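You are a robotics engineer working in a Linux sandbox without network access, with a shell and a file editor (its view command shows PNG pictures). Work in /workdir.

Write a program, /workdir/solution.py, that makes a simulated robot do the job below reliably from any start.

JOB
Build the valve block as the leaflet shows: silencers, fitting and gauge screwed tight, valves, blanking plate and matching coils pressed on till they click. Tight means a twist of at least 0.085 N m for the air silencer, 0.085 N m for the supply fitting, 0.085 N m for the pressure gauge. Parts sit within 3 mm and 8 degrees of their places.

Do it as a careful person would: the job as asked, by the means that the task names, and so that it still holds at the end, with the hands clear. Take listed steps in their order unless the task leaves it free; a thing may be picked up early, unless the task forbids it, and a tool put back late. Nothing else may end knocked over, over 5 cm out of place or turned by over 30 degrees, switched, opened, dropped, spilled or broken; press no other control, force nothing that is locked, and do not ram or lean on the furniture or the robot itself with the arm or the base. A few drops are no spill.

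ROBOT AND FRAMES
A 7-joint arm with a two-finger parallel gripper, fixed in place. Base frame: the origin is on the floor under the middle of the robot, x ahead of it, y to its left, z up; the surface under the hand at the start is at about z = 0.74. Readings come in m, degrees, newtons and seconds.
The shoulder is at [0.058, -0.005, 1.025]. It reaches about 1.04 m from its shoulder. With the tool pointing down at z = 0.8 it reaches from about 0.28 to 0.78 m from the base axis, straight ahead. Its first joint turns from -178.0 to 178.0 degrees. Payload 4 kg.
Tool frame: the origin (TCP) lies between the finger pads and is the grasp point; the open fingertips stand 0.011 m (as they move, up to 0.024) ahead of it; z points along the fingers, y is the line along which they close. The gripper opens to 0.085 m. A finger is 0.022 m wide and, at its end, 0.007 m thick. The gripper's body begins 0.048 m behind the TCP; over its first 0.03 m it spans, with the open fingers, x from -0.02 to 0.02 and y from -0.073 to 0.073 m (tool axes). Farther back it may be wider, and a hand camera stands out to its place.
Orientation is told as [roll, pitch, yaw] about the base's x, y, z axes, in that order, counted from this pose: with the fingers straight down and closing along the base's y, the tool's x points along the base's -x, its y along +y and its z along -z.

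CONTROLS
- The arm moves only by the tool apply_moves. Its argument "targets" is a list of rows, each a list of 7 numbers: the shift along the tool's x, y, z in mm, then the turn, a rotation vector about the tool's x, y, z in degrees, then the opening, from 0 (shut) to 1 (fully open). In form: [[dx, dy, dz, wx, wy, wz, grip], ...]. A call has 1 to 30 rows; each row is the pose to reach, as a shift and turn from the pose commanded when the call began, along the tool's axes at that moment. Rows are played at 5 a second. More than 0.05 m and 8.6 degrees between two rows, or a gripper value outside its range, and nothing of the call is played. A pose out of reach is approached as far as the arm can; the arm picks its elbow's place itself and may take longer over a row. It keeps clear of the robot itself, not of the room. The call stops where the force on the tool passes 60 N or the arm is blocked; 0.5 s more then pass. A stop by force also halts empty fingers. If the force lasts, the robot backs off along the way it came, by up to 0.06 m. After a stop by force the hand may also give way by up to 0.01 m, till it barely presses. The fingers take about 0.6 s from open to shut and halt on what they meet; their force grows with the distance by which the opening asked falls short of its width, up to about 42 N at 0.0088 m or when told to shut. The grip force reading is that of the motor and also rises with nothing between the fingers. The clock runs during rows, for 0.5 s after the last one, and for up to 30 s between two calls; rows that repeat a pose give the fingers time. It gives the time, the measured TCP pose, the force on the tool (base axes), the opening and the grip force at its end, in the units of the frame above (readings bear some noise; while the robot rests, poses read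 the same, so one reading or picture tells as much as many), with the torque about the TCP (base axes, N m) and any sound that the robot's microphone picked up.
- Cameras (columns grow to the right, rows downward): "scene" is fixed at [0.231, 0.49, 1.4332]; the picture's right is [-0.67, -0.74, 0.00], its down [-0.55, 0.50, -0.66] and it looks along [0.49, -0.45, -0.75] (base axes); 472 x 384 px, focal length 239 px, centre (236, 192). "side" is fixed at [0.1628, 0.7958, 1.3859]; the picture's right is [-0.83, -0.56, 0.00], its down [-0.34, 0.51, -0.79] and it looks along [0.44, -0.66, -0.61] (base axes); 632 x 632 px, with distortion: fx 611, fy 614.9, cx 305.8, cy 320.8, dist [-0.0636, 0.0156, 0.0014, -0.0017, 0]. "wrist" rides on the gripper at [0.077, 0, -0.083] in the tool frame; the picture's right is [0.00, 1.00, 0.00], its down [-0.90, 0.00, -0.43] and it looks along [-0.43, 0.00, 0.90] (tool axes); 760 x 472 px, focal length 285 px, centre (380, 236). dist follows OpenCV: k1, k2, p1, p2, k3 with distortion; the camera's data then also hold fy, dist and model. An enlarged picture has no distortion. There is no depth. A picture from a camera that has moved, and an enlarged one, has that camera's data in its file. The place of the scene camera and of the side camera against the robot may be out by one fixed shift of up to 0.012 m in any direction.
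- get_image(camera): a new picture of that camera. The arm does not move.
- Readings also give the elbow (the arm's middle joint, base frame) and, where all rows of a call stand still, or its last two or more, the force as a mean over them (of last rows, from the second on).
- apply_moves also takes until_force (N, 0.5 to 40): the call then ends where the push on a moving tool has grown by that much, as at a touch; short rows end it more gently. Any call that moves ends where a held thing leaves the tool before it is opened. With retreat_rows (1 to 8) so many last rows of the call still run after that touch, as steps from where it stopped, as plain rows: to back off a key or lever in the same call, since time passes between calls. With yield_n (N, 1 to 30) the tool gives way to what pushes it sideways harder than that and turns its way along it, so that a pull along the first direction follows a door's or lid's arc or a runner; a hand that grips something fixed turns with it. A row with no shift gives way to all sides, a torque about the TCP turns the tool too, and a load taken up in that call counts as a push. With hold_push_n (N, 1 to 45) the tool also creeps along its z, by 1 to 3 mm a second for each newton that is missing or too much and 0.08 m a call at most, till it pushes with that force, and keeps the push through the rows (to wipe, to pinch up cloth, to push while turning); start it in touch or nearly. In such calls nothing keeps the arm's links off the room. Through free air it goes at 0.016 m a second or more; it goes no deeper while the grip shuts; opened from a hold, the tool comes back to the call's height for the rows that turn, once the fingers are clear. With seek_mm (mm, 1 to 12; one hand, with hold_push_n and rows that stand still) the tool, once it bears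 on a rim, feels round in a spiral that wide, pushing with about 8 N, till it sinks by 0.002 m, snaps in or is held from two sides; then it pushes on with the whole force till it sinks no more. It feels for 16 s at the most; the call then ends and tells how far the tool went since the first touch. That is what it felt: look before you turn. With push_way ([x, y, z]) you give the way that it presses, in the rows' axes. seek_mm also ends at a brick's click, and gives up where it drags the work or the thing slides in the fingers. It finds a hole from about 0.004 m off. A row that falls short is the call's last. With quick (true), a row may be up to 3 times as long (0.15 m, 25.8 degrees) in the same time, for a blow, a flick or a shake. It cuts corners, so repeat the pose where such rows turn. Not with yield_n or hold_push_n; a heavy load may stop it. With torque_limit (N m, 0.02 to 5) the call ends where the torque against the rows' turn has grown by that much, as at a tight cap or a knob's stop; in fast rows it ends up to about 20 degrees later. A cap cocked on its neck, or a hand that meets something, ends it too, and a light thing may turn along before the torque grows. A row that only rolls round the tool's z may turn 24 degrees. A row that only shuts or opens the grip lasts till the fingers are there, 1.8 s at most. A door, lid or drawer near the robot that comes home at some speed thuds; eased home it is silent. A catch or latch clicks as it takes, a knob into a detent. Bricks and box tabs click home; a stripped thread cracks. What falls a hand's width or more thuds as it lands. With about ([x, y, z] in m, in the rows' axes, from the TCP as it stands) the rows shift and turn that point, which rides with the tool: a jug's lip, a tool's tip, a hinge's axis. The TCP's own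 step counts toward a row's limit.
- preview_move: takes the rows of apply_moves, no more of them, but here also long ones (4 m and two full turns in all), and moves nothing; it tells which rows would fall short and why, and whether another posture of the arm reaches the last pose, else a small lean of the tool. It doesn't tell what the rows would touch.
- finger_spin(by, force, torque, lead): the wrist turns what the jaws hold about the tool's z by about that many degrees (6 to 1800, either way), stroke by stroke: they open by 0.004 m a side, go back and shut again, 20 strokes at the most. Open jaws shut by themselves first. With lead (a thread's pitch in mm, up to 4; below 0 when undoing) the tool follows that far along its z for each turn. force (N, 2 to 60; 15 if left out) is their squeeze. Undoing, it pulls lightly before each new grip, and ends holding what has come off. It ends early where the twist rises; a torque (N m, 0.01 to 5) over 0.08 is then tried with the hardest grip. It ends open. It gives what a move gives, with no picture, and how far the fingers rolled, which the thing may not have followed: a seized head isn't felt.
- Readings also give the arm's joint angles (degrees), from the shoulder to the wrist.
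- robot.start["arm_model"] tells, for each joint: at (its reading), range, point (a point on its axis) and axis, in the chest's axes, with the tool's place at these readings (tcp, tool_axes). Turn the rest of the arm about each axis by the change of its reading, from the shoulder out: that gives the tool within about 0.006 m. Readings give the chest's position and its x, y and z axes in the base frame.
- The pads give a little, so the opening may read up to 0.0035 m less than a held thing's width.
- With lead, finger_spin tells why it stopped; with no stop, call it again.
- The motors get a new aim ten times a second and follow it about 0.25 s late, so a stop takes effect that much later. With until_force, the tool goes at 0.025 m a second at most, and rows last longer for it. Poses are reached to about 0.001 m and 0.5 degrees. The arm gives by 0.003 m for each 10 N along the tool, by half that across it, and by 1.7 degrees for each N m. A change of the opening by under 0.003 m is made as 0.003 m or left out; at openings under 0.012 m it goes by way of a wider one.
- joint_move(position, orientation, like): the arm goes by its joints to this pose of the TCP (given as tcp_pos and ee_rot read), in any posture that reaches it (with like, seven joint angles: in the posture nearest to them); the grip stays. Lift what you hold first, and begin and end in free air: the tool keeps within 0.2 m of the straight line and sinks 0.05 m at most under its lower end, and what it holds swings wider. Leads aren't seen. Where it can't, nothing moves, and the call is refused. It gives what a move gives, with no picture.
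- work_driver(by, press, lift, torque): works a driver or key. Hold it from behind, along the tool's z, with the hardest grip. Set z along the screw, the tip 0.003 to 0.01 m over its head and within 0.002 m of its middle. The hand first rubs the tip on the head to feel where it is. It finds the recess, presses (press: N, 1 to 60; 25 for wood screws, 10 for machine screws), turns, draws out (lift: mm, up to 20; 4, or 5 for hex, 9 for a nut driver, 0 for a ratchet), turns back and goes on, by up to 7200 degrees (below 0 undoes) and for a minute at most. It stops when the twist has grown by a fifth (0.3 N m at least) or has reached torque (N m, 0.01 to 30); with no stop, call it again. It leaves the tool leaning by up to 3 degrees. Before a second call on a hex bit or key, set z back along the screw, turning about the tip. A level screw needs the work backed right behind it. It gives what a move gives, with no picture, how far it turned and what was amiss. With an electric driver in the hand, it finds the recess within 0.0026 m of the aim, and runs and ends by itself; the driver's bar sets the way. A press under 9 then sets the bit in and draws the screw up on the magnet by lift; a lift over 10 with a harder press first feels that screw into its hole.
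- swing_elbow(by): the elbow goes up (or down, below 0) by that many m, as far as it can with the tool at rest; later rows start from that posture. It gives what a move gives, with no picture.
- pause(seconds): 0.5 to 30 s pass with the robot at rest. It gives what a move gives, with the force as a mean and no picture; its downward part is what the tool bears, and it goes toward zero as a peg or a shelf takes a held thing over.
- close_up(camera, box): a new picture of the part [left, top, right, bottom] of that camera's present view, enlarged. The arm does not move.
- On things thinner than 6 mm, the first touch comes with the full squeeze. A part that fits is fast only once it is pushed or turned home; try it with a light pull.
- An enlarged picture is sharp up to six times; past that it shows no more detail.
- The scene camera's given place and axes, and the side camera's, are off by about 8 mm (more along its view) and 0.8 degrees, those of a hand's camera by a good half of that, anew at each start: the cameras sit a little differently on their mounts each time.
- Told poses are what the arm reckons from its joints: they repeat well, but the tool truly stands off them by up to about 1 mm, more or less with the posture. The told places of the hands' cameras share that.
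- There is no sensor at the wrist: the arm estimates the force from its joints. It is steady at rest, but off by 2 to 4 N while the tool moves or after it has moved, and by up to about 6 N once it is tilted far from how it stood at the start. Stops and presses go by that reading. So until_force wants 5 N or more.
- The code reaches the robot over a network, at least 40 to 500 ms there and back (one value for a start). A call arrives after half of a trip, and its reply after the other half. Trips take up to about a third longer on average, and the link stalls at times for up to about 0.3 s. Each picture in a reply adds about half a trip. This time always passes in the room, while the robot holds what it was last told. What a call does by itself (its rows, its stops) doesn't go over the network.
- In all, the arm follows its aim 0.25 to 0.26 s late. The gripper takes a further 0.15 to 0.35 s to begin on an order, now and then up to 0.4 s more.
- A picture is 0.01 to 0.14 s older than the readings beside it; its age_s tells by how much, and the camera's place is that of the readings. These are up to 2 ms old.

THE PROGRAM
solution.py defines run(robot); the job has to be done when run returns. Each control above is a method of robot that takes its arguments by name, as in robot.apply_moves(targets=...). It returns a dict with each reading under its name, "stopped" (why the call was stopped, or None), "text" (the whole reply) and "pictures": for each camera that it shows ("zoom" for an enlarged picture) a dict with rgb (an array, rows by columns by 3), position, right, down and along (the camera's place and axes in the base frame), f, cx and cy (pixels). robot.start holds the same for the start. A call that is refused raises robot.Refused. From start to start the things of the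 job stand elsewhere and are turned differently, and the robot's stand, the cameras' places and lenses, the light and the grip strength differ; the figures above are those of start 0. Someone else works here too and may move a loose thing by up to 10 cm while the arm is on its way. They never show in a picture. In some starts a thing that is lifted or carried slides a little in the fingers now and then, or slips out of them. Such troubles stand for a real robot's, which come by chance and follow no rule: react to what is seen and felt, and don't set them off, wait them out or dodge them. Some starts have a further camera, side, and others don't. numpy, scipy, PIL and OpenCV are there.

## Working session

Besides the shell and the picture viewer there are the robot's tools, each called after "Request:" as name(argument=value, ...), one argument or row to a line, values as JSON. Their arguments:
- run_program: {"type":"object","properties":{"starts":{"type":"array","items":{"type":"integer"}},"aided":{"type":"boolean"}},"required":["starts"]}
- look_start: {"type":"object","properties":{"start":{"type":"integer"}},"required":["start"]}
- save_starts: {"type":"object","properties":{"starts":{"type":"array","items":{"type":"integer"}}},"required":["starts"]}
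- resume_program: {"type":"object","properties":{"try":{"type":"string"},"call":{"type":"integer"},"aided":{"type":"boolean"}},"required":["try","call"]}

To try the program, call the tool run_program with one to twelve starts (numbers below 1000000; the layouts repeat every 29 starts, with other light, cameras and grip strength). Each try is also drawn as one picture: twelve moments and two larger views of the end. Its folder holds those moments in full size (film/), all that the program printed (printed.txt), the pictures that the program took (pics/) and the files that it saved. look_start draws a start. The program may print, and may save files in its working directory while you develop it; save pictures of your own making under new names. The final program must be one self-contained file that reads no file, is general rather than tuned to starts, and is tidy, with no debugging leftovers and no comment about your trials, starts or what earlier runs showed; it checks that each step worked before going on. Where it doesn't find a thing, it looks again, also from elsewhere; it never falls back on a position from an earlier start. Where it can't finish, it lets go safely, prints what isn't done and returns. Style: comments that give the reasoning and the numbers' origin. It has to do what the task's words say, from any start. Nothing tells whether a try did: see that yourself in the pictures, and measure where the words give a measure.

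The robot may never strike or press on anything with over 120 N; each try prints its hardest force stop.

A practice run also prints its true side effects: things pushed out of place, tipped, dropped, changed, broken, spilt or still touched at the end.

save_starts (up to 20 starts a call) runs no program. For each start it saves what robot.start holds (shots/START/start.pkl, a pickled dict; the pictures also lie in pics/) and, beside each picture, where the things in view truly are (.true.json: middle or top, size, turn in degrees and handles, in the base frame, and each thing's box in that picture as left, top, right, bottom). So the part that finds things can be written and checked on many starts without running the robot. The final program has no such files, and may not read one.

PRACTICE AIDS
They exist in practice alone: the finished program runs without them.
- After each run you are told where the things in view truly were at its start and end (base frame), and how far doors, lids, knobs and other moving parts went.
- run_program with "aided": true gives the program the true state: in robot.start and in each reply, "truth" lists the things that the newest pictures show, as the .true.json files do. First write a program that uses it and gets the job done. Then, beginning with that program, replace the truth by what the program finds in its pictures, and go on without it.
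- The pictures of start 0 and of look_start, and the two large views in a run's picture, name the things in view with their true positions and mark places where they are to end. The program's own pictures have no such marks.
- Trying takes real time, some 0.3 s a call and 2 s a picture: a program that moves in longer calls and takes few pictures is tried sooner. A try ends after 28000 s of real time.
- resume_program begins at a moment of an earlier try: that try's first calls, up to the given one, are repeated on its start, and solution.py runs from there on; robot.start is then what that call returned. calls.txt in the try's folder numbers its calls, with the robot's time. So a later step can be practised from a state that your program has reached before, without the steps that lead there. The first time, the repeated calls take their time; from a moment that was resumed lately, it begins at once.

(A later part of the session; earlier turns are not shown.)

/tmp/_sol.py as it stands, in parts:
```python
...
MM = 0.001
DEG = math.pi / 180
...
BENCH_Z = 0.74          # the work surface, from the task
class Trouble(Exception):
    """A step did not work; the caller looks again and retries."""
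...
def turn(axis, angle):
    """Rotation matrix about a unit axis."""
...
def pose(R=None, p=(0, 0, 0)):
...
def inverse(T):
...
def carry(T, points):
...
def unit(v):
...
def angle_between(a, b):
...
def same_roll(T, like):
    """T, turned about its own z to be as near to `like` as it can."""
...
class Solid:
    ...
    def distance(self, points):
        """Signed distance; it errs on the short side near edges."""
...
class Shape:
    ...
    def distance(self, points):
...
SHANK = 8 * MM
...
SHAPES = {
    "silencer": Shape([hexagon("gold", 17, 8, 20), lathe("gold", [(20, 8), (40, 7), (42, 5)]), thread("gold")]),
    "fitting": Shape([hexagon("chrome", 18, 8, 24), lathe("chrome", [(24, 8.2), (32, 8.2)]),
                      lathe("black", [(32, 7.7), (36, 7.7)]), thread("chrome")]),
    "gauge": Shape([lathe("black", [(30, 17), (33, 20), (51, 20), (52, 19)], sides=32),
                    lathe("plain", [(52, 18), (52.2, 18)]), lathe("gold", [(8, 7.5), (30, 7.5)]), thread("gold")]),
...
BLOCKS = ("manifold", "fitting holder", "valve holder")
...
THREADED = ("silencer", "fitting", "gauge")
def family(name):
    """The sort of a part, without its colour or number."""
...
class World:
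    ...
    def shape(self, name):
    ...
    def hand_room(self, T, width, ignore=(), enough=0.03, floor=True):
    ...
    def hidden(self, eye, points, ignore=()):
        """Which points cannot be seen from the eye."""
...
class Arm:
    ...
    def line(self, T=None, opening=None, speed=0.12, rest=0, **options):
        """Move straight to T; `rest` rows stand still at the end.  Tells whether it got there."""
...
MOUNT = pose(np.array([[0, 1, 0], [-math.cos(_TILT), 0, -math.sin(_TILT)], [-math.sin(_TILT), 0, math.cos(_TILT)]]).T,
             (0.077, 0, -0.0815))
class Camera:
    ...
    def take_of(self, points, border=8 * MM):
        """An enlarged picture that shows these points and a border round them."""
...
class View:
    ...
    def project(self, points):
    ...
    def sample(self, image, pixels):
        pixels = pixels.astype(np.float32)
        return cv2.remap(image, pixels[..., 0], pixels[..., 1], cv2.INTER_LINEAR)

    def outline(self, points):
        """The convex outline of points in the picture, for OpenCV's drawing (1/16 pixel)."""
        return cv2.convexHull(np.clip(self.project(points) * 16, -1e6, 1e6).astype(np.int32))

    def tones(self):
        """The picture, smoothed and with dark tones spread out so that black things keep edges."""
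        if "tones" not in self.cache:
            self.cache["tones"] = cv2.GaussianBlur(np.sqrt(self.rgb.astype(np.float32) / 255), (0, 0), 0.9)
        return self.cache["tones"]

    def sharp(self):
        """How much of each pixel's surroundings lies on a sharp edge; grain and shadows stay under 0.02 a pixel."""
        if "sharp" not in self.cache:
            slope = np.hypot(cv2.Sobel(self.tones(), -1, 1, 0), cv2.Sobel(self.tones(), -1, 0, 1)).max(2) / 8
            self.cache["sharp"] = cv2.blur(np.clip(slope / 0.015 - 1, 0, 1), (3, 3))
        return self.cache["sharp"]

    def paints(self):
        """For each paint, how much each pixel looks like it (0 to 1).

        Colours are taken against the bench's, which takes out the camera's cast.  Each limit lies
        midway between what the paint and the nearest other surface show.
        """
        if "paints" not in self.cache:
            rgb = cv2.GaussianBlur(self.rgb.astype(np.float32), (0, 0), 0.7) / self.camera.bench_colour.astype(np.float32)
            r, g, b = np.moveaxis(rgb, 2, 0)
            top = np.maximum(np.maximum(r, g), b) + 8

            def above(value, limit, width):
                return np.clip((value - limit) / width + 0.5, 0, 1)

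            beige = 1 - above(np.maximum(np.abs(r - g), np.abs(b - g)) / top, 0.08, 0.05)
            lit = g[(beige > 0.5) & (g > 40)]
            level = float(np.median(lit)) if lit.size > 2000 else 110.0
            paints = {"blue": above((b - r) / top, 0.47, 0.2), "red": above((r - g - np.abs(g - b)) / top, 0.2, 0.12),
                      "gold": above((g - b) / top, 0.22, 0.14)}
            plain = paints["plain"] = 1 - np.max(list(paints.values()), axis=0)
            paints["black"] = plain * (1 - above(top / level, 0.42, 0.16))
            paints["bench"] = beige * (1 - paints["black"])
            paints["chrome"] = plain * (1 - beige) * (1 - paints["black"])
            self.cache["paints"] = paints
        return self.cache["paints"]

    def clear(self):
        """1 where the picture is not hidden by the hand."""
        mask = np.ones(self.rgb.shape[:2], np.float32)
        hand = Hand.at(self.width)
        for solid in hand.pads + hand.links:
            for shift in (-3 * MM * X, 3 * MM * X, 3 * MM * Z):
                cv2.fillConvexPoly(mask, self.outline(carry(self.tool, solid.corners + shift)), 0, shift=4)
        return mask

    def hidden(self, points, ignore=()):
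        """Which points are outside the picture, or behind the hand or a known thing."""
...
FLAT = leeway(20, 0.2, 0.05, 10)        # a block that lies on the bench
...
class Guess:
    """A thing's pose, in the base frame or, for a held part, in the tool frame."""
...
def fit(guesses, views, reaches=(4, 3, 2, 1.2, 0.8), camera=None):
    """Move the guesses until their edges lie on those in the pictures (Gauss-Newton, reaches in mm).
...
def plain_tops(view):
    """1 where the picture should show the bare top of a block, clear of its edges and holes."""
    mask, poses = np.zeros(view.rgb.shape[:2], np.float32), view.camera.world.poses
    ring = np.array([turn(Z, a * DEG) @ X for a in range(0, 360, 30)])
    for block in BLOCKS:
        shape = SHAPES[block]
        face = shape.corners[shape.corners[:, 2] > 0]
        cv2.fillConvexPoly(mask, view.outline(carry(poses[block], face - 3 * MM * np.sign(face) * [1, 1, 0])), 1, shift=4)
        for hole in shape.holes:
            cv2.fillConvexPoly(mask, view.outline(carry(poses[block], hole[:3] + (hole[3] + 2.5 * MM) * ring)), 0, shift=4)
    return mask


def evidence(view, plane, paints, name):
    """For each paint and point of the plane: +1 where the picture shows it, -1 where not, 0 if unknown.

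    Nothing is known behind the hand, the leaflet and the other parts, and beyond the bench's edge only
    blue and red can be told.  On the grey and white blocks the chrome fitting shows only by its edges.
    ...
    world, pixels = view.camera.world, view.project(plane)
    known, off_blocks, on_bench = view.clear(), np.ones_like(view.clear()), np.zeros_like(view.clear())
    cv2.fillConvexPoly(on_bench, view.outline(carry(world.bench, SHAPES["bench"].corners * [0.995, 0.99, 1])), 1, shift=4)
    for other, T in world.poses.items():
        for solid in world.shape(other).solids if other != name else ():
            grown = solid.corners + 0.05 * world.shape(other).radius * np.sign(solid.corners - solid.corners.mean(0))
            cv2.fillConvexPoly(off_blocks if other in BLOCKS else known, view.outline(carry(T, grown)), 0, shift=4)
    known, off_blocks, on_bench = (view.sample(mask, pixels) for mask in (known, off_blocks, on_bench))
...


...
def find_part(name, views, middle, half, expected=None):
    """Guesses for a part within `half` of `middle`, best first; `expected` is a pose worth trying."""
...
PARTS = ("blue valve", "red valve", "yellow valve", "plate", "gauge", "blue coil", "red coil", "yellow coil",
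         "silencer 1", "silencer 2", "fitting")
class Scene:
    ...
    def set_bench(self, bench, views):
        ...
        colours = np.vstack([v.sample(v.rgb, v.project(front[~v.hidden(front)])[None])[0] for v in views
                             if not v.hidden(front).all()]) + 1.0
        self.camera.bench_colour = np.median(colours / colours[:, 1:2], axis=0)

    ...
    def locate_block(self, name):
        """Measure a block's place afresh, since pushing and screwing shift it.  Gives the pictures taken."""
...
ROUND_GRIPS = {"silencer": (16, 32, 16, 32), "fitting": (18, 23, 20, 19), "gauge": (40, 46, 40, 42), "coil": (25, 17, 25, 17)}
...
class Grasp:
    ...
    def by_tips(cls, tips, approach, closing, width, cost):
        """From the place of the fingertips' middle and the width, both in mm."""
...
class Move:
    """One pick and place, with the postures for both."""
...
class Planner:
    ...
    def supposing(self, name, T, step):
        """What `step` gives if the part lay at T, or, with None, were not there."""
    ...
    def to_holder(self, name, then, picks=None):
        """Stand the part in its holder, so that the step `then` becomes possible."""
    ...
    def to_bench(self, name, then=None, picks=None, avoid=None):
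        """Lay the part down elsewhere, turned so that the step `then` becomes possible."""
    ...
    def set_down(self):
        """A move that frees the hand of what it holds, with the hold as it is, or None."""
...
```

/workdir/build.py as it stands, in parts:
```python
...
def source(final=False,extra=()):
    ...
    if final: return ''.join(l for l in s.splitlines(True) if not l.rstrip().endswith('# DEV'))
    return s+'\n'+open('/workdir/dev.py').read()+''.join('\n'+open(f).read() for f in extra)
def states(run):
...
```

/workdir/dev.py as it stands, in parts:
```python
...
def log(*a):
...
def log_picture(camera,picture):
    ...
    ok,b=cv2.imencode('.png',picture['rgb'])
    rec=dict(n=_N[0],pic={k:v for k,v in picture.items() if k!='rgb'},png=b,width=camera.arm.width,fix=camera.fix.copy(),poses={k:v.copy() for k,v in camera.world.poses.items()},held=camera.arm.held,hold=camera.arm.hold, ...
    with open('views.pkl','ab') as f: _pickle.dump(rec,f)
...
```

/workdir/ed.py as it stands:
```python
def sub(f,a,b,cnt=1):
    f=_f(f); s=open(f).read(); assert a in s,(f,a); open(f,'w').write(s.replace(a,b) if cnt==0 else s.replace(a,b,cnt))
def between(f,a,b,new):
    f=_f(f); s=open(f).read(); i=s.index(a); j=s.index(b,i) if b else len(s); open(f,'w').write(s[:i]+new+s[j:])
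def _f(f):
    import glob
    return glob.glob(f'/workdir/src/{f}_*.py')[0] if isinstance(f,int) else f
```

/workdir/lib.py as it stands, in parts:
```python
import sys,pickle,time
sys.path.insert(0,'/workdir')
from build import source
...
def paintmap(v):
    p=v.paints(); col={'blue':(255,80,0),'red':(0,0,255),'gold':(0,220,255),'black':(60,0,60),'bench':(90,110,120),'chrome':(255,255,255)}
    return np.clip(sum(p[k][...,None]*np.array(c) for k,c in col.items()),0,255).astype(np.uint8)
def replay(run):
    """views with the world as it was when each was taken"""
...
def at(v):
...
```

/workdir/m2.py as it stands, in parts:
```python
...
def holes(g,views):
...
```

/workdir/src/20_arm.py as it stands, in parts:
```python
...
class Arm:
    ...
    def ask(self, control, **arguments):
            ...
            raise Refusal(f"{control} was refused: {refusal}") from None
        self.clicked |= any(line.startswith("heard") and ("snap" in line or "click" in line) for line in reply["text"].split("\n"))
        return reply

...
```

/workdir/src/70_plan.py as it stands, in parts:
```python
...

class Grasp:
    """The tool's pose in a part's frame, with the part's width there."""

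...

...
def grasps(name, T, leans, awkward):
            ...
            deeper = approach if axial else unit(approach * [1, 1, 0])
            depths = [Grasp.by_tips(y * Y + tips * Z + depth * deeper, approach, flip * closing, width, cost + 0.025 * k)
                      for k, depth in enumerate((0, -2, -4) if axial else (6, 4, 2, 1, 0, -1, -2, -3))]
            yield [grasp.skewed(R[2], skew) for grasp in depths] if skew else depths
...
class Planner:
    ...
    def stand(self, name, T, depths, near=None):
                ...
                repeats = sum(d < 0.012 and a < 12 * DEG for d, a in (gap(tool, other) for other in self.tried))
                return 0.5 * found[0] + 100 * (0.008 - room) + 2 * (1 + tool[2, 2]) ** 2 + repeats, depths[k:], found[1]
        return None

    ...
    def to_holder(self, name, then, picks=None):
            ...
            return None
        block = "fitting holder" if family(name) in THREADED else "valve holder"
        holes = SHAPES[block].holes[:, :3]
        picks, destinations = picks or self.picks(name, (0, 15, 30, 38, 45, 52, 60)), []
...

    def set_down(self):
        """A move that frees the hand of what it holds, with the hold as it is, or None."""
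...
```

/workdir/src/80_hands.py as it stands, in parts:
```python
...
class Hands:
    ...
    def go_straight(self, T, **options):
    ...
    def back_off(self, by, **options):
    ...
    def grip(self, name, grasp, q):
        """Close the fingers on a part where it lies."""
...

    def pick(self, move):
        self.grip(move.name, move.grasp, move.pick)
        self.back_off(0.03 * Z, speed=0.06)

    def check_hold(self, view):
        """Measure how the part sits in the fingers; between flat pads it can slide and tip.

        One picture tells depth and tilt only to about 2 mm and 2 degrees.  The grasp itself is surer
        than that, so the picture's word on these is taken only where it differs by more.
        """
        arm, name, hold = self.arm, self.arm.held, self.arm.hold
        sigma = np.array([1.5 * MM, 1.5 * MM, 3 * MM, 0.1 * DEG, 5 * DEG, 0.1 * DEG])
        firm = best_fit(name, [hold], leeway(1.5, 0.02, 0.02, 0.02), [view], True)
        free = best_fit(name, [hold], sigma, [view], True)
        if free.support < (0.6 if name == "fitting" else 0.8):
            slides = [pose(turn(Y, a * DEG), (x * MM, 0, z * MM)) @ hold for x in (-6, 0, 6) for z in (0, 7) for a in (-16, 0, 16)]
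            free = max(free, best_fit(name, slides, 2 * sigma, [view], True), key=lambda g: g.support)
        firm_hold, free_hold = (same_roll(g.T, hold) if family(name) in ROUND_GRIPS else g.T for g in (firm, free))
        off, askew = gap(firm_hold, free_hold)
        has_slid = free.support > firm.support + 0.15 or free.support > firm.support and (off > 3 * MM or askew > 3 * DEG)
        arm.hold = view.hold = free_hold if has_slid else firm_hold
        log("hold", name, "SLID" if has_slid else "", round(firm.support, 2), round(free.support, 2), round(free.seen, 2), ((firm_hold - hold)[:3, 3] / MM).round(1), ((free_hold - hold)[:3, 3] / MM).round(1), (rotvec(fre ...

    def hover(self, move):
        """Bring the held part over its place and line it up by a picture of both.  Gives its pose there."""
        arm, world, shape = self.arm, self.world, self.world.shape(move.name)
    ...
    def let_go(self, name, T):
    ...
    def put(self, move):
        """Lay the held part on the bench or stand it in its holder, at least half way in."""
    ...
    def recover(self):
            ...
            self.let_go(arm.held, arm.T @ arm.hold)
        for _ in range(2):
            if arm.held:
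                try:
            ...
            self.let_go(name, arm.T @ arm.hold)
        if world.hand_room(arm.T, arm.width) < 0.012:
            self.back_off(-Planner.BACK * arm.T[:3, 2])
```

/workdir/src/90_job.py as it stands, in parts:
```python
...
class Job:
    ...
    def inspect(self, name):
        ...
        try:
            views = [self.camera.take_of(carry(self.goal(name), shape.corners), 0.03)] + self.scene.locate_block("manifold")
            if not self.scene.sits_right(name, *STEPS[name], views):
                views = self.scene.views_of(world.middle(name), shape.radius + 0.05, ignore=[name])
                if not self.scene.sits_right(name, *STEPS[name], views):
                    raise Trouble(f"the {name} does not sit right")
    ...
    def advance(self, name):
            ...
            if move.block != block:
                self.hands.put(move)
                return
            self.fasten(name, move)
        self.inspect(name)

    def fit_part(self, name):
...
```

```bash
cd /workdir && cat > t5.py <<'E'
from lib import *
import lib,resource; lib.log=lambda *a:0
w,a,c,V=replay('014_start4'); at(V[-1]); print(len(V),resource.getrusage(0).ru_maxrss/1e3)
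t=time.time()
for name in PARTS:
    G=find_part(name,V[3:],w.bench[:2,3],0.6)
    print(name,round(G[0].score,2),carry(G[0].T,G[0].shape.middle).round(3))
    w.poses[name]=G[0].T
print(time.time()-t,resource.getrusage(0).ru_maxrss/1e3)
E
python3 t5.py; cat > /tmp/e5.py <<'E'
import sys; sys.path.insert(0,'/workdir')
from ed import *
sub(30,'''        pixels = pixels.astype(np.float32)
        return cv2.remap(image, pixels[..., 0], pixels[..., 1], cv2.INTER_LINEAR)
''','''        """An image's values at the pixels, from 0 to 1.  Images are kept as whole numbers to save memory."""
        pixels = pixels.astype(np.float32)
        values = cv2.remap(image, pixels[..., 0], pixels[..., 1], cv2.INTER_LINEAR)
        return values / np.float32(np.iinfo(image.dtype).max)
''')
sub(30,'''cv2.GaussianBlur(np.sqrt(self.rgb.astype(np.float32) / 255), (0, 0), 0.9)''','''cv2.GaussianBlur((np.sqrt(self.rgb / 255) * 65535).astype(np.uint16), (0, 0), 0.9)''')
sub(30,'''            slope = np.hypot(cv2.Sobel(self.tones(), -1, 1, 0), cv2.Sobel(self.tones(), -1, 0, 1)).max(2) / 8
            self.cache["sharp"] = cv2.blur(np.clip(slope / 0.015 - 1, 0, 1), (3, 3))
''','''            tones = self.tones() / np.float32(65535)
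            slope = np.hypot(cv2.Sobel(tones, -1, 1, 0), cv2.Sobel(tones, -1, 0, 1)).max(2) / 8
            self.cache["sharp"] = cv2.blur((np.clip(slope / 0.015 - 1, 0, 1) * 255).astype(np.uint8), (3, 3))
''')
sub(30,'self.cache["paints"] = paints','self.cache["paints"] = {paint: (image * 255).astype(np.uint8) for paint, image in paints.items()}')
sub(30,'how much each pixel looks like it (0 to 1).','how much each pixel looks like it.')
sub(30,'''        """1 where the picture is not hidden by the hand."""
        mask = np.ones(self.rgb.shape[:2], np.float32)
''','''        """A mask of where the picture is not hidden by the hand."""
        mask = self.mask(255)
''')
sub(30,'''                cv2.fillConvexPoly(mask, self.outline(carry(self.tool, solid.corners + shift)), 0, shift=4)
''','''                self.draw(mask, carry(self.tool, solid.corners + shift), 0)
''')
between(30,"    def outline(self, points):","    def tones(",'''    def mask(self, value):
        return np.full(self.rgb.shape[:2], value, np.uint8)

    def draw(self, mask, points, value):
        """Fill the convex outline that the points have in the picture (to 1/16 pixel)."""
        corners = np.clip(self.project(points) * 16, -1e6, 1e6).astype(np.int32)
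        cv2.fillConvexPoly(mask, cv2.convexHull(corners), value, shift=4)

''')
sub(50,'''    """1 where the picture should show the bare top of a block, clear of its edges and holes."""
    mask, poses = np.zeros(view.rgb.shape[:2], np.float32), view.camera.world.poses
''','''    """A mask of where the picture should show the bare top of a block, clear of its edges and holes."""
    mask, poses = view.mask(0), view.camera.world.poses
''')
sub(50,"cv2.fillConvexPoly(mask, view.outline(carry(poses[block], face - 3 * MM * np.sign(face) * [1, 1, 0])), 1, shift=4)","view.draw(mask, carry(poses[block], face - 3 * MM * np.sign(face) * [1, 1, 0]), 255)")
sub(50,"cv2.fillConvexPoly(mask, view.outline(carry(poses[block], hole[:3] + (hole[3] + 2.5 * MM) * ring)), 0, shift=4)","view.draw(mask, carry(poses[block], hole[:3] + (hole[3] + 2.5 * MM) * ring), 0)")
sub(50,'''view.clear(), np.ones_like(view.clear()), np.zeros_like(view.clear())
    cv2.fillConvexPoly(on_bench, view.outline(carry(world.bench, SHAPES["bench"].corners * [0.995, 0.99, 1])), 1, shift=4)
''','''view.clear(), view.mask(255), view.mask(0)
    view.draw(on_bench, carry(world.bench, SHAPES["bench"].corners * [0.995, 0.99, 1]), 255)
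''')
sub(50,"cv2.fillConvexPoly(off_blocks if other in BLOCKS else known, view.outline(carry(T, grown)), 0, shift=4)","view.draw(off_blocks if other in BLOCKS else known, carry(T, grown), 0)")
sub(60,"if not v.hidden(front).all()]) + 1.0","if not v.hidden(front).all()]) + 0.004")
sub('/workdir/lib.py',"p[k][...,None]*np.array(c)","p[k][...,None]/255*np.array(c)")
E
python3 /tmp/e5.py; grep -n "outline(" src/*.py; python3 t5.py
```

```text
26 130.86
blue valve 0.59 [0.474 0.099 0.747]
red valve 0.67 [ 0.644 -0.227  0.748]
yellow valve 0.61 [ 0.532 -0.013  0.751]
plate 0.82 [ 0.525 -0.11   0.749]
gauge 0.65 [0.472 0.245 0.758]
blue coil 0.63 [0.557 0.107 0.753]
red coil 0.6 [ 0.737 -0.155  0.752]
yellow coil 0.58 [0.527 0.19  0.752]
silencer 1 0.9 [0.568 0.497 0.744]
silencer 2 0.81 [0.483 0.308 0.745]
fitting 0.5 [0.558 0.241 0.747]
64.2716612815857 581.144
26 131.404
blue valve 0.59 [0.474 0.099 0.747]
red valve 0.67 [ 0.644 -0.227  0.748]
yellow valve 0.6 [ 0.532 -0.013  0.751]
plate 0.81 [ 0.525 -0.11   0.749]
gauge 0.65 [0.472 0.245 0.758]
blue coil 0.62 [0.557 0.107 0.753]
red coil 0.59 [ 0.737 -0.155  0.752]
yellow coil 0.58 [0.527 0.19  0.752]
silencer 1 0.9 [0.568 0.497 0.744]
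silencer 2 0.81 [0.483 0.308 0.745]
fitting 0.5 [0.558 0.241 0.747]
63.96356463432312 332.94
```

```bash
cd /workdir && cat > /tmp/e6.py <<'E'
import sys; sys.path.insert(0,'/workdir')
from ed import *
sub(70,'''            depths = [Grasp.by_tips(''','''            # The tips' lowest corner has to pass a round part's middle by 4 mm, or the fingers ride up over it.
            least = 4 - 11 * abs(math.cos(lean * DEG)) if kind in ROUND_GRIPS else -3
            reaches = (0, -2, -4) if axial else [depth for depth in (6, 4, 2, 1, 0, -1, -2, -3) if depth >= least]
            depths = [Grasp.by_tips(''')
sub(70,"enumerate((0, -2, -4) if axial else (6, 4, 2, 1, 0, -1, -2, -3))]","enumerate(reaches)]")
sub(70,'''                return 0.5 * found[0] + 100 * (0.008 - room) + 2 * (1 + tool[2, 2]) ** 2 + repeats, depths[k:], found[1]
''','''                spots = carry(T, self.world.shape(name).middle) + 0.02 * Z + 0.01 * np.array([X, -X, Y, -Y])
                unseen = self.world.hidden(carry(tool, MOUNT[:3, 3]) + 0.02 * Z, spots, [name]).mean()
                cost = 0.5 * found[0] + 100 * (0.008 - room) + 2 * (1 + tool[2, 2]) ** 2 + repeats + 1.5 * unseen
                return cost, depths[k:], found[1]
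''')
between(70,"    def set_down(",None,'''    def set_down(self, in_holder):
        """A move that frees the hand of what it holds, with the hold as it is, or None."""
        arm, name = self.arm, self.arm.held
        picks = [(0, [Grasp(inverse(arm.hold), arm.held_width)], arm.q)]
        anywhere = Move(0, name, None, None, None, None, None)
        return self.supposing(name, arm.T @ arm.hold, lambda: in_holder and self.to_holder(name, lambda: anywhere, picks)
                              or self.to_bench(name, None, picks))
''')
sub(70,'''        block = "fitting holder" if family(name) in THREADED else "valve holder"
''','''        block = holder_for(name)
''')
sub(70,'''class Grasp:''','''def holder_for(name):
    return "fitting holder" if family(name) in THREADED else "valve holder"


class Grasp:''')
between(80,"    def pick(self, move):","    def check_hold(",'''    def pick(self, move):
        arm, T, holder = self.arm, self.world.poses[move.name], holder_for(move.name)
        self.grip(move.name, move.grasp, move.pick)
        if T[2, 2] > 0.85 and SHAPES[holder].distance(carry(inverse(self.world.poses[holder]), T[None, :3, 3]))[0] < -2 * MM:
            self.draw_out(holder)
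        else:
            self.back_off(0.03 * Z, speed=0.06)

    def draw_out(self, holder):
        """Lift the held part out of its holder.  It is set upright first: a leaning one binds and takes the holder along."""
        arm, T = self.arm, self.arm.T @ self.arm.hold
        pivot, R = carry(T, SHANK / 2 * Z), turn(unit(np.cross(T[:3, 2], Z)), angle_between(T[:3, 2], Z))
        if T[2, 2] < math.cos(1.5 * DEG):
            self.go_straight(pose(R, pivot - R @ pivot) @ arm.T)
        upright = arm.T
        self.back_off(0.022 * Z, speed=0.03)
        left = Guess(holder, self.world.poses[holder], FLAT)
        fit([left], [self.camera.take_of(carry(left.T, left.shape.corners))], (4, 3, 2, 1.2, 0.8))
        log("left", holder, round(left.support, 2), round(left.seen, 2), (left.moved / ([MM] * 3 + [DEG] * 3)).round(1))  # DEV
        if left.seen > 0.1 and left.support < 0.45:
            arm.line(upright, until_force=7)
            self.let_go(arm.held, arm.T @ arm.hold)
            raise Trouble(f"the {holder} came along")

''')
between(80,"        firm_hold, free_hold = (same_roll(","        log(\"hold\"",'''        has_slid = free.seen > 0.35 and free.support > max(0.7, firm.support + 0.12)
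        if has_slid or firm.seen > 0.35 and firm.support > 0.5:
            T = free.T if has_slid else firm.T
            arm.hold = view.hold = same_roll(T, hold) if family(name) in ROUND_GRIPS else T
        firm_hold, free_hold = (same_roll(g.T, hold) for g in (firm, free))  # DEV
''')
sub(80,'''        One picture tells depth and tilt only to about 2 mm and 2 degrees.  The grasp itself is surer
        than that, so the picture's word on these is taken only where it differs by more.
''','''        One picture tells depth and tilt only to some mm and degrees.  The grasp itself is surer than
        that, so the picture's word on these is taken only where the planned hold clearly does not fit.
''')
between(80,"        for _ in range(2):\n            if arm.held:","        if world.hand_room(arm.T",'''        for in_holder in (True, False, False):
            if arm.held:
                with contextlib.suppress(Trouble):
                    self.back_off(0.03 * Z, speed=0.06)
                    move = self.planner.set_down(in_holder)
                    log("== set down", move and move.block)  # DEV
                    if move:
                        self.put(move)
        if arm.held:        # the last way: well over the bench, and down until it bears on something
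            spot = carry(world.bench, np.clip(carry(inverse(world.bench), arm.T[:3, 3]), (-0.45, -0.17, 0), (0.45, 0, 1)))
            self.go_straight(pose(arm.T[:3, :3], spot), until_force=6)
            arm.line(pose(arm.T[:3, :3], np.r_[arm.T[:2, 3], BENCH_Z]), until_force=6)
            self.let_go(arm.held, arm.T @ arm.hold)
''')
sub(90,'''                self.hands.put(move)
                return
''','''                self.hands.put(move)
                if move.block:      # the light holders are easily dragged a few mm
                    self.scene.locate_block(move.block)
                return
''')
sub(90,'''                    self.scene.locate_block("manifold")
                checkpoint''','''                    self.scene.locate_block("manifold")
                    with contextlib.suppress(Trouble):
                        self.scene.locate_block(holder_for(name))
                checkpoint''')
sub(20,'''        self.clicked |= any(''','''        TRUTH[0] = reply.get("truth")  # DEV
        self.clicked |= any(''')
sub('/workdir/dev.py',"rec=dict(n=_N[0],","rec=dict(truth=TRUTH[0],n=_N[0],")
sub('/workdir/dev.py',"PICS=[]","PICS=[]; TRUTH=[None]")
sub('/workdir/dev.py',">3000:",">2700:")
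E
python3 /tmp/e6.py; sed -n '/def check_hold/,/def hover/p' src/80_hands.py; python3 t2.py 3 5 2>&1 | cut -c1-150; python3 build.py
```

```text
    def check_hold(self, view):
        """Measure how the part sits in the fingers; between flat pads it can slide and tip.

        One picture tells depth and tilt only to some mm and degrees.  The grasp itself is surer than
        that, so the picture's word on these is taken only where the planned hold clearly does not fit.
        """
        arm, name, hold = self.arm, self.arm.held, self.arm.hold
        sigma = np.array([1.5 * MM, 1.5 * MM, 3 * MM, 0.1 * DEG, 5 * DEG, 0.1 * DEG])
        firm = best_fit(name, [hold], leeway(1.5, 0.02, 0.02, 0.02), [view], True)
        free = best_fit(name, [hold], sigma, [view], True)
        if free.support < (0.6 if name == "fitting" else 0.8):
            slides = [pose(turn(Y, a * DEG), (x * MM, 0, z * MM)) @ hold for x in (-6, 0, 6) for z in (0, 7) for a in (-16, 0, 16)]
            free = max(free, best_fit(name, slides, 2 * sigma, [view], True), key=lambda g: g.support)
        has_slid = free.seen > 0.35 and free.support > max(0.7, firm.support + 0.12)
        if has_slid or firm.seen > 0.35 and firm.support > 0.5:
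            T = free.T if has_slid else firm.T
            arm.hold = view.hold = same_roll(T, hold) if family(name) in ROUND_GRIPS else T
        firm_hold, free_hold = (same_roll(g.T, hold) for g in (firm, free))  # DEV
        log("hold", name, "SLID" if has_slid else "", round(firm.support, 2), round(free.support, 2), round(free.seen, 2), ((firm_hold - hold)[:3, 3] / MM).round(1), ((free_hold - hold)[:3, 3] / MM).round(1), (rotvec(free_hold[:3, :3] @ hold[:3, :3].T) / DEG).round(1))  # DEV

    def hover(self, move):
3 silencer 1 ['>None 2.2 90', '>fitting holder 1.3 45', '>manifold 0.2 0'] 4.9
3 silencer 2 ['>fitting holder 1.4 60', '>manifold 0.2 0'] 1.8
3 fitting ['>None 1.8 90', '>fitting holder 2.3 52', '>manifold 0.5 0'] 13.0
3 gauge ['>fitting holder 1.2 52', '>manifold 0.2 0'] 2.8
3 blue valve ['>manifold 0.9 0'] 0.3
3 red valve ['>manifold 1.0 0'] 0.2
3 yellow valve ['>valve holder 3.1 60', '>manifold 1.0 0'] 2.3
3 plate ['>manifold 0.9 0'] 0.3
3 blue coil ['>blue valve 0.3 0'] 0.3
3 red coil ['>None 0.8 30', '>red valve 0.3 0'] 17.3
3 yellow coil ['>yellow valve 0.4 0'] 0.3
5 silencer 1 ['>fitting holder 1.6 60', '>manifold 0.1 0'] 1.5
5 silencer 2 ['>fitting holder 1.4 52', '>manifold 0.2 0'] 1.5
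5 fitting ['>fitting holder 2.3 52', '>manifold 0.4 0'] 4.9
5 gauge ['>fitting holder 2.2 60', '>manifold 0.1 0'] 1.9
5 blue valve ['>valve holder 2.3 45', '>manifold 0.7 0'] 1.6
5 red valve ['>valve holder 2.8 45', '>manifold 0.8 0'] 1.9
5 yellow valve ['>valve holder 2.6 45', '>manifold 0.8 0'] 2.4
5 plate ['>manifold 0.9 0'] 0.2
5 blue coil ['>blue valve 0.3 0'] 0.3
5 red coil ['>red valve 0.4 0'] 0.3
5 yellow coil ['>yellow valve 0.4 0'] 0.3
2159 lines
```

Request:
run_program(
  starts=[1,2,3,4,6,7,8,9,11,12],
  aided=true,
)

```text
start 1: the program ran to its end; ended at 1491 s after 662 calls; force stops 0; side effects: none; picture: runs/015_start1/film.png
truly, at the start (base frame, m): valve manifold middle [0.697, 0.125, 0.756], turned 85.0 degrees; air silencer middle [0.55, 0.505, 0.748], turned -169.0 degrees; air silencer middle [0.846, 0.408, 0.748], turned 58.0 degrees; supply fitting middle [0.6, 0.272, 0.749], turned 7.0 degrees; pressure gauge middle [0.699, 0.513, 0.76], turned 73.0 degrees; blue valve middle [0.686, -0.324, 0.75], turned -94.0 degrees; red valve middle [0.571, -0.057, 0.75], turned 35.0 degrees; yellow valve middle [0.556, 0.122, 0.75], turned 33.0 degrees; blanking plate middle [0.793, -0.189, 0.752], turned 149.0 degrees; blue solenoid coil middle [0.541, -0.163, 0.753], turned 22.0 degrees; red solenoid coil middle [0.604, -0.261, 0.753], turned 154.0 degrees; yellow solenoid coil middle [0.548, -0.261, 0.753], turned 73.0 degrees; blue module box middle [0.393, -0.585, 0.753], turned -92.0 degrees; red module box middle [0.493, -0.585, 0.753], turned -88.0 degrees; valve holder middle [0.678, -0.145, 0.747], turned -90.0 degrees
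truly, at the end (base frame, m): valve manifold middle [0.699, 0.124, 0.756], turned 85.0 degrees; air silencer middle [0.662, 0.017, 0.785], turned -4.0 degrees; air silencer middle [0.714, 0.013, 0.785], turned 85.0 degrees; supply fitting middle [0.718, 0.062, 0.782], turned 115.0 degrees; pressure gauge middle [0.668, 0.067, 0.79], turned 106.0 degrees; blue valve middle [0.697, 0.111, 0.796], turned 85.0 degrees; red valve middle [0.7, 0.151, 0.796], turned 85.0 degrees; yellow valve middle [0.704, 0.191, 0.797], turned 85.0 degrees; blanking plate middle [0.707, 0.231, 0.776], turned 85.0 degrees; blue solenoid coil middle [0.675, 0.113, 0.815], turned 19.0 degrees; red solenoid coil middle [0.678, 0.153, 0.815], turned 180.0 degrees; yellow solenoid coil middle [0.682, 0.193, 0.815], turned 116.0 degrees; valve block leaflet middle [0.872, 0.141, 0.873], turned -90.0 degrees; valve holder middle [0.677, -0.145, 0.747], turned -91.0 degrees; fitting holder middle [0.641, 0.359, 0.747], turned -90.0 degrees
The valve block is built.

start 2: the program ran to its end; ended at 2338 s after 915 calls; force stops 0; side effects: none; picture: runs/015_start2/film.png
truly, at the start (base frame, m): valve manifold middle [0.673, 0.047, 0.756], turned -100.0 degrees; air silencer middle [0.696, 0.331, 0.748], turned -91.0 degrees; air silencer middle [0.535, 0.178, 0.748], turned 109.0 degrees; supply fitting middle [0.538, 0.076, 0.749], turned -130.0 degrees; pressure gauge middle [0.582, 0.381, 0.76], turned 79.0 degrees; blue valve middle [0.769, -0.409, 0.75], turned 20.0 degrees; red valve middle [0.53, -0.107, 0.75], turned -114.0 degrees; yellow valve middle [0.569, -0.194, 0.75], turned -2.0 degrees; blanking plate middle [0.531, -0.284, 0.752], turned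 117.0 degrees; blue solenoid coil middle [0.527, 0.122, 0.753], turned -111.0 degrees; red solenoid coil middle [0.539, 0.003, 0.753], turned 21.0 degrees; yellow solenoid coil middle [0.483, -0.212, 0.753], turned -85.0 degrees; valve holder middle [0.678, -0.245, 0.747], turned -90.0 degrees
truly, at the end (base frame, m): valve manifold middle [0.672, 0.048, 0.756], turned -101.0 degrees; air silencer middle [0.72, 0.15, 0.785], turned 19.0 degrees; air silencer middle [0.669, 0.16, 0.785], turned 22.0 degrees; supply fitting middle [0.66, 0.111, 0.782], turned -101.0 degrees; pressure gauge middle [0.709, 0.101, 0.79], turned -167.0 degrees; blue valve middle [0.676, 0.06, 0.796], turned -101.0 degrees; red valve middle [0.529, -0.101, 0.75], turned -75.0 degrees; yellow valve middle [0.569, -0.194, 0.75], turned -2.0 degrees; blanking plate middle [0.531, -0.284, 0.752], turned 117.0 degrees; blue solenoid coil middle [0.62, 0.147, 0.753], turned -110.0 degrees; red solenoid coil middle [0.539, 0.003, 0.753], turned 21.0 degrees; yellow solenoid coil middle [0.483, -0.212, 0.753], turned -85.0 degrees; valve holder middle [0.678, -0.245, 0.747], turned -90.0 degrees; valve block leaflet middle [0.861, 0.041, 0.873], turned -90.0 degrees
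Giving up: the red valve could not be fitted (dev time cap).
Not done: red valve, yellow valve, plate, blue coil, red coil, yellow coil

start 3: the program ran to its end; ended at 1386 s after 624 calls; force stops 0; side effects: none; picture: runs/015_start3/film.png
truly, at the start (base frame, m): valve manifold middle [0.648, 0.02, 0.756], turned -90.0 degrees; air silencer middle [0.668, 0.277, 0.748], turned -177.0 degrees; air silencer middle [0.718, 0.324, 0.748], turned -36.0 degrees; supply fitting middle [0.511, 0.227, 0.749], turned 165.0 degrees; pressure gauge middle [0.797, 0.332, 0.76], turned -11.0 degrees; blue valve middle [0.624, -0.16, 0.779], turned -45.0 degrees; red valve middle [0.545, -0.22, 0.773], turned -4.0 degrees; yellow valve middle [0.527, 0.126, 0.75], turned -95.0 degrees; blanking plate middle [0.503, -0.058, 0.752], turned -39.0 degrees; blue solenoid coil middle [0.524, -0.418, 0.753], turned -148.0 degrees; red solenoid coil middle [0.738, -0.3, 0.753], turned -89.0 degrees; yellow solenoid coil middle [0.561, 0.04, 0.753], turned 96.0 degrees; valve holder middle [0.631, -0.243, 0.747], turned -89.0 degrees
truly, at the end (base frame, m): valve manifold middle [0.646, 0.022, 0.756], turned -93.0 degrees; air silencer middle [0.626, 0.133, 0.785], turned 31.0 degrees; air silencer middle [0.678, 0.131, 0.785], turned 31.0 degrees; supply fitting middle [0.624, 0.083, 0.782], turned -3.0 degrees; pressure gauge middle [0.674, 0.081, 0.79], turned 97.0 degrees; blue valve middle [0.649, 0.035, 0.796], turned -93.0 degrees; red valve middle [0.647, -0.005, 0.797], turned -93.0 degrees; yellow valve middle [0.645, -0.045, 0.797], turned -93.0 degrees; blanking plate middle [0.643, -0.085, 0.776], turned 88.0 degrees; blue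 solenoid coil middle [0.67, 0.034, 0.815], turned -94.0 degrees; red solenoid coil middle [0.669, -0.006, 0.815], turned -121.0 degrees; yellow solenoid coil middle [0.667, -0.046, 0.815], turned 59.0 degrees; valve holder middle [0.631, -0.244, 0.747], turned -89.0 degrees; valve block leaflet middle [0.819, 0.018, 0.873], turned -88.0 degrees; fitting holder middle [0.591, 0.259, 0.747], turned -90.0 degrees
The valve block is built.

start 4: the program ran to its end; ended at 1315 s after 601 calls; force stops 0; side effects: none; picture: runs/015_start4/film.png
truly, at the start (base frame, m): valve manifold middle [0.649, 0.166, 0.756], turned -93.0 degrees; air silencer middle [0.566, 0.502, 0.748], turned 61.0 degrees; air silencer middle [0.481, 0.313, 0.748], turned 3.0 degrees; supply fitting middle [0.556, 0.246, 0.749], turned 55.0 degrees; pressure gauge middle [0.47, 0.25, 0.76], turned 88.0 degrees; blue valve middle [0.473, 0.104, 0.75], turned -16.0 degrees; red valve middle [0.645, -0.223, 0.75], turned -48.0 degrees; yellow valve middle [0.531, -0.009, 0.75], turned 139.0 degrees; blanking plate middle [0.526, -0.105, 0.752], turned -121.0 degrees; blue solenoid coil middle [0.555, 0.112, 0.753], turned 46.0 degrees; red solenoid coil middle [0.736, -0.15, 0.753], turned 179.0 degrees; yellow solenoid coil middle [0.525, 0.195, 0.753], turned -103.0 degrees; fitting holder middle [0.593, 0.41, 0.747], turned -90.0 degrees
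truly, at the end (base frame, m): valve manifold middle [0.649, 0.166, 0.756], turned -93.0 degrees; air silencer middle [0.63, 0.277, 0.785], turned 120.0 degrees; air silencer middle [0.682, 0.275, 0.785], turned 119.0 degrees; supply fitting middle [0.628, 0.227, 0.782], turned 27.0 degrees; pressure gauge middle [0.678, 0.225, 0.79], turned -139.0 degrees; blue valve middle [0.652, 0.179, 0.797], turned -93.0 degrees; red valve middle [0.65, 0.139, 0.797], turned -93.0 degrees; yellow valve middle [0.648, 0.099, 0.797], turned -93.0 degrees; blanking plate middle [0.645, 0.059, 0.776], turned -93.0 degrees; blue solenoid coil middle [0.674, 0.178, 0.815], turned 12.0 degrees; red solenoid coil middle [0.672, 0.138, 0.815], turned 178.0 degrees; yellow solenoid coil middle [0.67, 0.098, 0.815], turned -134.0 degrees; valve block leaflet middle [0.822, 0.167, 0.873], turned -90.0 degrees; valve holder middle [0.628, -0.095, 0.747], turned -90.0 degrees; fitting holder middle [0.593, 0.41, 0.747], turned -90.0 degrees
The valve block is built.

start 6: the program ran to its end; ended at 1591 s after 608 calls; force stops 0; side effects: none; picture: runs/015_start6/film.png
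truly, at the start (base frame, m): valve manifold middle [0.648, 0.15, 0.756], turned -87.0 degrees; air silencer middle [0.508, 0.222, 0.748], turned -79.0 degrees; air silencer middle [0.496, 0.411, 0.748], turned -7.0 degrees; supply fitting middle [0.482, 0.079, 0.749], turned -57.0 degrees; pressure gauge middle [0.534, 0.151, 0.76], turned -107.0 degrees; blue valve middle [0.706, -0.124, 0.751], turned -20.0 degrees; red valve middle [0.628, -0.262, 0.755], turned -91.0 degrees; yellow valve middle [0.53, -0.008, 0.75], turned 167.0 degrees; blanking plate middle [0.49, -0.149, 0.752], turned 17.0 degrees; blue solenoid coil middle [0.517, -0.293, 0.753], turned -87.0 degrees; red solenoid coil middle [0.541, -0.225, 0.753], turned 113.0 degrees; yellow solenoid coil middle [0.783, -0.27, 0.753], turned -120.0 degrees; fitting holder middle [0.593, 0.36, 0.747], turned -90.0 degrees; valve block leaflet middle [0.822, 0.147, 0.873], turned -90.0 degrees
truly, at the end (base frame, m): valve manifold middle [0.649, 0.15, 0.756], turned -87.0 degrees; air silencer middle [0.67, 0.261, 0.785], turned -175.0 degrees; air silencer middle [0.618, 0.259, 0.785], turned 123.0 degrees; supply fitting middle [0.621, 0.209, 0.782], turned 123.0 degrees; pressure gauge middle [0.671, 0.211, 0.79], turned -115.0 degrees; blue valve middle [0.65, 0.163, 0.796], turned -87.0 degrees; red valve middle [0.652, 0.123, 0.796], turned -87.0 degrees; yellow valve middle [0.654, 0.083, 0.797], turned -87.0 degrees; blanking plate middle [0.656, 0.043, 0.776], turned 93.0 degrees; blue solenoid coil middle [0.672, 0.164, 0.815], turned -25.0 degrees; red solenoid coil middle [0.674, 0.124, 0.815], turned 145.0 degrees; yellow solenoid coil middle [0.676, 0.084, 0.815], turned -122.0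 degrees; valve holder middle [0.627, -0.146, 0.747], turned -90.0 degrees; valve block leaflet middle [0.822, 0.147, 0.873], turned -90.0 degrees
The valve block is built.

start 7: the program ran to its end; ended at 1405 s after 586 calls; force stops 0; side effects: none; picture: runs/015_start7/film.png
truly, at the start (base frame, m): valve manifold middle [0.666, 0.146, 0.756], turned -90.0 degrees; air silencer middle [0.541, 0.372, 0.748], turned -102.0 degrees; air silencer middle [0.496, 0.208, 0.748], turned -57.0 degrees; supply fitting middle [0.552, 0.283, 0.749], turned 127.0 degrees; pressure gauge middle [0.572, 0.199, 0.76], turned -15.0 degrees; blue valve middle [0.853, -0.155, 0.75], turned 42.0 degrees; red valve middle [0.545, -0.206, 0.75], turned -9.0 degrees; yellow valve middle [0.546, -0.104, 0.75], turned -169.0 degrees; blanking plate middle [0.76, -0.301, 0.752], turned -22.0 degrees; blue solenoid coil middle [0.568, 0.109, 0.753], turned 39.0 degrees; red solenoid coil middle [0.549, 0.035, 0.753], turned -6.0 degrees; yellow solenoid coil middle [0.547, -0.028, 0.753], turned 97.0 degrees; valve holder middle [0.678, -0.145, 0.747], turned -90.0 degrees; red module box middle [0.493, -0.585, 0.753], turned -88.0 degrees; blue module box middle [0.393, -0.585, 0.753], turned -92.0 degrees
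truly, at the end (base frame, m): valve manifold middle [0.659, 0.141, 0.756], turned -96.0 degrees; air silencer middle [0.697, 0.248, 0.785], turned 114.0 degrees; air silencer middle [0.645, 0.253, 0.785], turned 54.0 degrees; supply fitting middle [0.64, 0.203, 0.782], turned 24.0 degrees; pressure gauge middle [0.69, 0.198, 0.79], turned -148.0 degrees; blue valve middle [0.853, -0.155, 0.75], turned 42.0 degrees; red valve middle [0.545, -0.206, 0.75], turned -9.0 degrees; yellow valve middle [0.546, -0.104, 0.75], turned -169.0 degrees; blanking plate middle [0.76, -0.301, 0.752], turned -22.0 degrees; blue solenoid coil middle [0.568, 0.109, 0.753], turned 39.0 degrees; red solenoid coil middle [0.549, 0.035, 0.753], turned -6.0 degrees; yellow solenoid coil middle [0.547, -0.028, 0.753], turned 97.0 degrees; valve holder middle [0.678, -0.145, 0.747], turned -90.0 degrees; valve block leaflet middle [0.852, 0.202, 0.873], turned -85.0 degrees; tissue paper roll middle [0.873, -0.59, 0.865], turned -90.0 degrees
Giving up: the blue valve could not be fitted (there is no room to take the blue valve).
Not done: blue valve, red valve, yellow valve, plate, blue coil, red coil, yellow coil

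start 8: the program ran to its end; ended at 1361 s after 623 calls; force stops 0; side effects: none; picture: runs/015_start8/film.png
truly, at the start (base frame, m): valve manifold middle [0.649, 0.119, 0.756], turned -92.0 degrees; air silencer middle [0.479, 0.131, 0.748], turned 108.0 degrees; air silencer middle [0.465, 0.059, 0.748], turned 7.0 degrees; supply fitting middle [0.544, 0.476, 0.749], turned 53.0 degrees; pressure gauge middle [0.512, 0.214, 0.76], turned 155.0 degrees; blue valve middle [0.511, -0.253, 0.75], turned -52.0 degrees; red valve middle [0.53, -0.133, 0.75], turned 57.0 degrees; yellow valve middle [0.637, -0.34, 0.75], turned -62.0 degrees; blanking plate middle [0.778, -0.2, 0.752], turned 148.0 degrees; blue solenoid coil middle [0.488, -0.008, 0.753], turned 37.0 degrees; red solenoid coil middle [0.554, 0.108, 0.753], turned -149.0 degrees; yellow solenoid coil middle [0.568, 0.029, 0.753], turned 6.0 degrees; fitting holder middle [0.593, 0.36, 0.747], turned -90.0 degrees
truly, at the end (base frame, m): valve manifold middle [0.649, 0.119, 0.756], turned -93.0 degrees; air silencer middle [0.682, 0.228, 0.785], turned 117.0 degrees; air silencer middle [0.63, 0.23, 0.785], turned 117.0 degrees; supply fitting middle [0.628, 0.18, 0.782], turned -2.0 degrees; pressure gauge middle [0.678, 0.178, 0.79], turned -146.0 degrees; blue valve middle [0.652, 0.132, 0.796], turned -93.0 degrees; red valve middle [0.65, 0.092, 0.796], turned -93.0 degrees; yellow valve middle [0.648, 0.052, 0.796], turned -93.0 degrees; blanking plate middle [0.646, 0.012, 0.776], turned -93.0 degrees; blue solenoid coil middle [0.674, 0.131, 0.815], turned 30.0 degrees; red solenoid coil middle [0.672, 0.091, 0.815], turned -180.0 degrees; yellow solenoid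 coil middle [0.67, 0.051, 0.815], turned 59.0 degrees; valve holder middle [0.628, -0.145, 0.747], turned -90.0 degrees; valve block leaflet middle [0.816, 0.098, 0.873], turned -91.0 degrees
The valve block is built.

start 9: the program ran to its end; ended at 2376 s after 1014 calls; force stops 0; side effects: none; picture: runs/015_start9/film.png
truly, at the start (base frame, m): valve manifold middle [0.476, 0.198, 0.756], turned -78.0 degrees; air silencer middle [0.623, 0.322, 0.748], turned 155.0 degrees; air silencer middle [0.424, 0.382, 0.748], turned 54.0 degrees; supply fitting middle [0.586, 0.221, 0.749], turned -118.0 degrees; pressure gauge middle [0.592, 0.511, 0.755], turned 91.0 degrees; blue valve middle [0.484, 0.006, 0.75], turned -6.0 degrees; red valve middle [0.437, -0.121, 0.75], turned 167.0 degrees; yellow valve middle [0.607, 0.069, 0.75], turned -132.0 degrees; blanking plate middle [0.499, -0.137, 0.752], turned -2.0 degrees; blue solenoid coil middle [0.551, -0.243, 0.753], turned 77.0 degrees; red solenoid coil middle [0.638, -0.238, 0.753], turned 18.0 degrees; yellow solenoid coil middle [0.391, -0.021, 0.753], turned 0.0 degrees; valve holder middle [0.578, -0.095, 0.747], turned -90.0 degrees
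truly, at the end (base frame, m): valve manifold middle [0.474, 0.198, 0.756], turned -79.0 degrees; air silencer middle [0.429, 0.301, 0.785], turned 161.0 degrees; air silencer middle [0.48, 0.311, 0.785], turned 15.0 degrees; supply fitting middle [0.438, 0.252, 0.782], turned 101.0 degrees; pressure gauge middle [0.487, 0.261, 0.79], turned 172.0 degrees; blue valve middle [0.473, 0.211, 0.796], turned -79.0 degrees; red valve middle [0.481, 0.172, 0.796], turned -79.0 degrees; yellow valve middle [0.488, 0.132, 0.797], turned -79.0 degrees; blanking plate middle [0.495, 0.093, 0.776], turned 101.0 degrees; blue solenoid coil middle [0.495, 0.215, 0.815], turned 150.0 degrees; red solenoid coil middle [0.502, 0.176, 0.815], turned 59.0 degrees; yellow solenoid coil middle [0.509, 0.136, 0.815], turned 42.0 degrees; valve block leaflet middle [0.776, 0.179, 0.873], turned -90.0 degrees; valve holder middle [0.578, -0.095, 0.747], turned -90.0 degrees; fitting holder middle [0.544, 0.409, 0.747], turned -90.0 degrees
Giving up: the blue valve could not be fitted (there is no room to press on the blue valve).
Not done: blue valve, red valve, yellow valve

start 11: the program ran to its end; ended at 1387 s after 611 calls; force stops 0; side effects: none; picture: runs/015_start11/film.png
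truly, at the start (base frame, m): valve manifold middle [0.655, 0.21, 0.756], turned -89.0 degrees; air silencer middle [0.506, 0.377, 0.748], turned 12.0 degrees; air silencer middle [0.723, 0.527, 0.748], turned 173.0 degrees; supply fitting middle [0.607, 0.391, 0.749], turned 157.0 degrees; pressure gauge middle [0.512, 0.278, 0.76], turned 10.0 degrees; blue valve middle [0.56, 0.09, 0.75], turned -171.0 degrees; red valve middle [0.489, -0.195, 0.75], turned 92.0 degrees; yellow valve middle [0.712, -0.054, 0.773], turned 162.0 degrees; blanking plate middle [0.465, 0.101, 0.752], turned 65.0 degrees; blue solenoid coil middle [0.714, -0.133, 0.753], turned -159.0 degrees; red solenoid coil middle [0.477, -0.107, 0.753], turned 31.0 degrees; yellow solenoid coil middle [0.519, 0.186, 0.753], turned -50.0 degrees; valve holder middle [0.628, -0.045, 0.747], turned -90.0 degrees; valve block leaflet middle [0.818, 0.224, 0.873], turned -90.0 degrees
truly, at the end (base frame, m): valve manifold middle [0.656, 0.21, 0.756], turned -90.0 degrees; air silencer middle [0.683, 0.321, 0.785], turned -59.0 degrees; air silencer middle [0.631, 0.32, 0.785], turned 124.0 degrees; supply fitting middle [0.631, 0.27, 0.782], turned 30.0 degrees; pressure gauge middle [0.681, 0.271, 0.79], turned -175.0 degrees; blue valve middle [0.658, 0.223, 0.796], turned -90.0 degrees; red valve middle [0.658, 0.183, 0.797], turned -90.0 degrees; yellow valve middle [0.658, 0.143, 0.796], turned -90.0 degrees; blanking plate middle [0.658, 0.103, 0.776], turned 90.0 degrees; blue solenoid coil middle [0.68, 0.224, 0.815], turned 178.0 degrees; red solenoid coil middle [0.68, 0.184, 0.815], turned 67.0 degrees; yellow solenoid coil middle [0.68, 0.143, 0.815], turned -76.0 degrees; valve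 holder middle [0.627, -0.045, 0.747], turned -90.0 degrees; valve block leaflet middle [0.818, 0.224, 0.873], turned -90.0 degrees; fitting holder middle [0.605, 0.466, 0.747], turned -95.0 degrees
The valve block is built.

start 12: the program ran to its end; ended at 1389 s after 600 calls; force stops 0; side effects: none; picture: runs/015_start12/film.png
truly, at the start (base frame, m): valve manifold middle [0.592, 0.34, 0.756], turned -91.0 degrees; air silencer middle [0.523, 0.667, 0.748], turned 162.0 degrees; air silencer middle [0.473, 0.681, 0.748], turned -7.0 degrees; supply fitting middle [0.434, 0.544, 0.749], turned -77.0 degrees; pressure gauge middle [0.485, 0.398, 0.76], turned 9.0 degrees; blue valve middle [0.42, 0.312, 0.75], turned -175.0 degrees; red valve middle [0.723, -0.066, 0.75], turned 74.0 degrees; yellow valve middle [0.659, 0.031, 0.755], turned -12.0 degrees; blanking plate middle [0.498, 0.14, 0.752], turned -176.0 degrees; blue solenoid coil middle [0.642, -0.12, 0.753], turned 69.0 degrees; red solenoid coil middle [0.496, -0.001, 0.753], turned -88.0 degrees; yellow solenoid coil middle [0.409, -0.028, 0.753], turned -52.0 degrees
truly, at the end (base frame, m): valve manifold middle [0.592, 0.34, 0.756], turned -91.0 degrees; air silencer middle [0.57, 0.451, 0.785], turned 150.0 degrees; air silencer middle [0.622, 0.45, 0.785], turned 59.0 degrees; supply fitting middle [0.569, 0.401, 0.782], turned 149.0 degrees; pressure gauge middle [0.619, 0.4, 0.79], turned -132.0 degrees; blue valve middle [0.594, 0.353, 0.796], turned -91.0 degrees; red valve middle [0.593, 0.314, 0.797], turned -91.0 degrees; yellow valve middle [0.592, 0.273, 0.797], turned -91.0 degrees; blanking plate middle [0.591, 0.233, 0.776], turned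 -90.0 degrees; blue solenoid coil middle [0.616, 0.353, 0.815], turned 103.0 degrees; red solenoid coil middle [0.615, 0.313, 0.815], turned -63.0 degrees; yellow solenoid coil middle [0.614, 0.273, 0.815], turned 10.0 degrees; valve block leaflet middle [0.774, 0.344, 0.873], turned -90.0 degrees; valve holder middle [0.6, 0.046, 0.747], turned -99.0 degrees; fitting holder middle [0.537, 0.557, 0.747], turned -89.0 degrees
The valve block is built.
```

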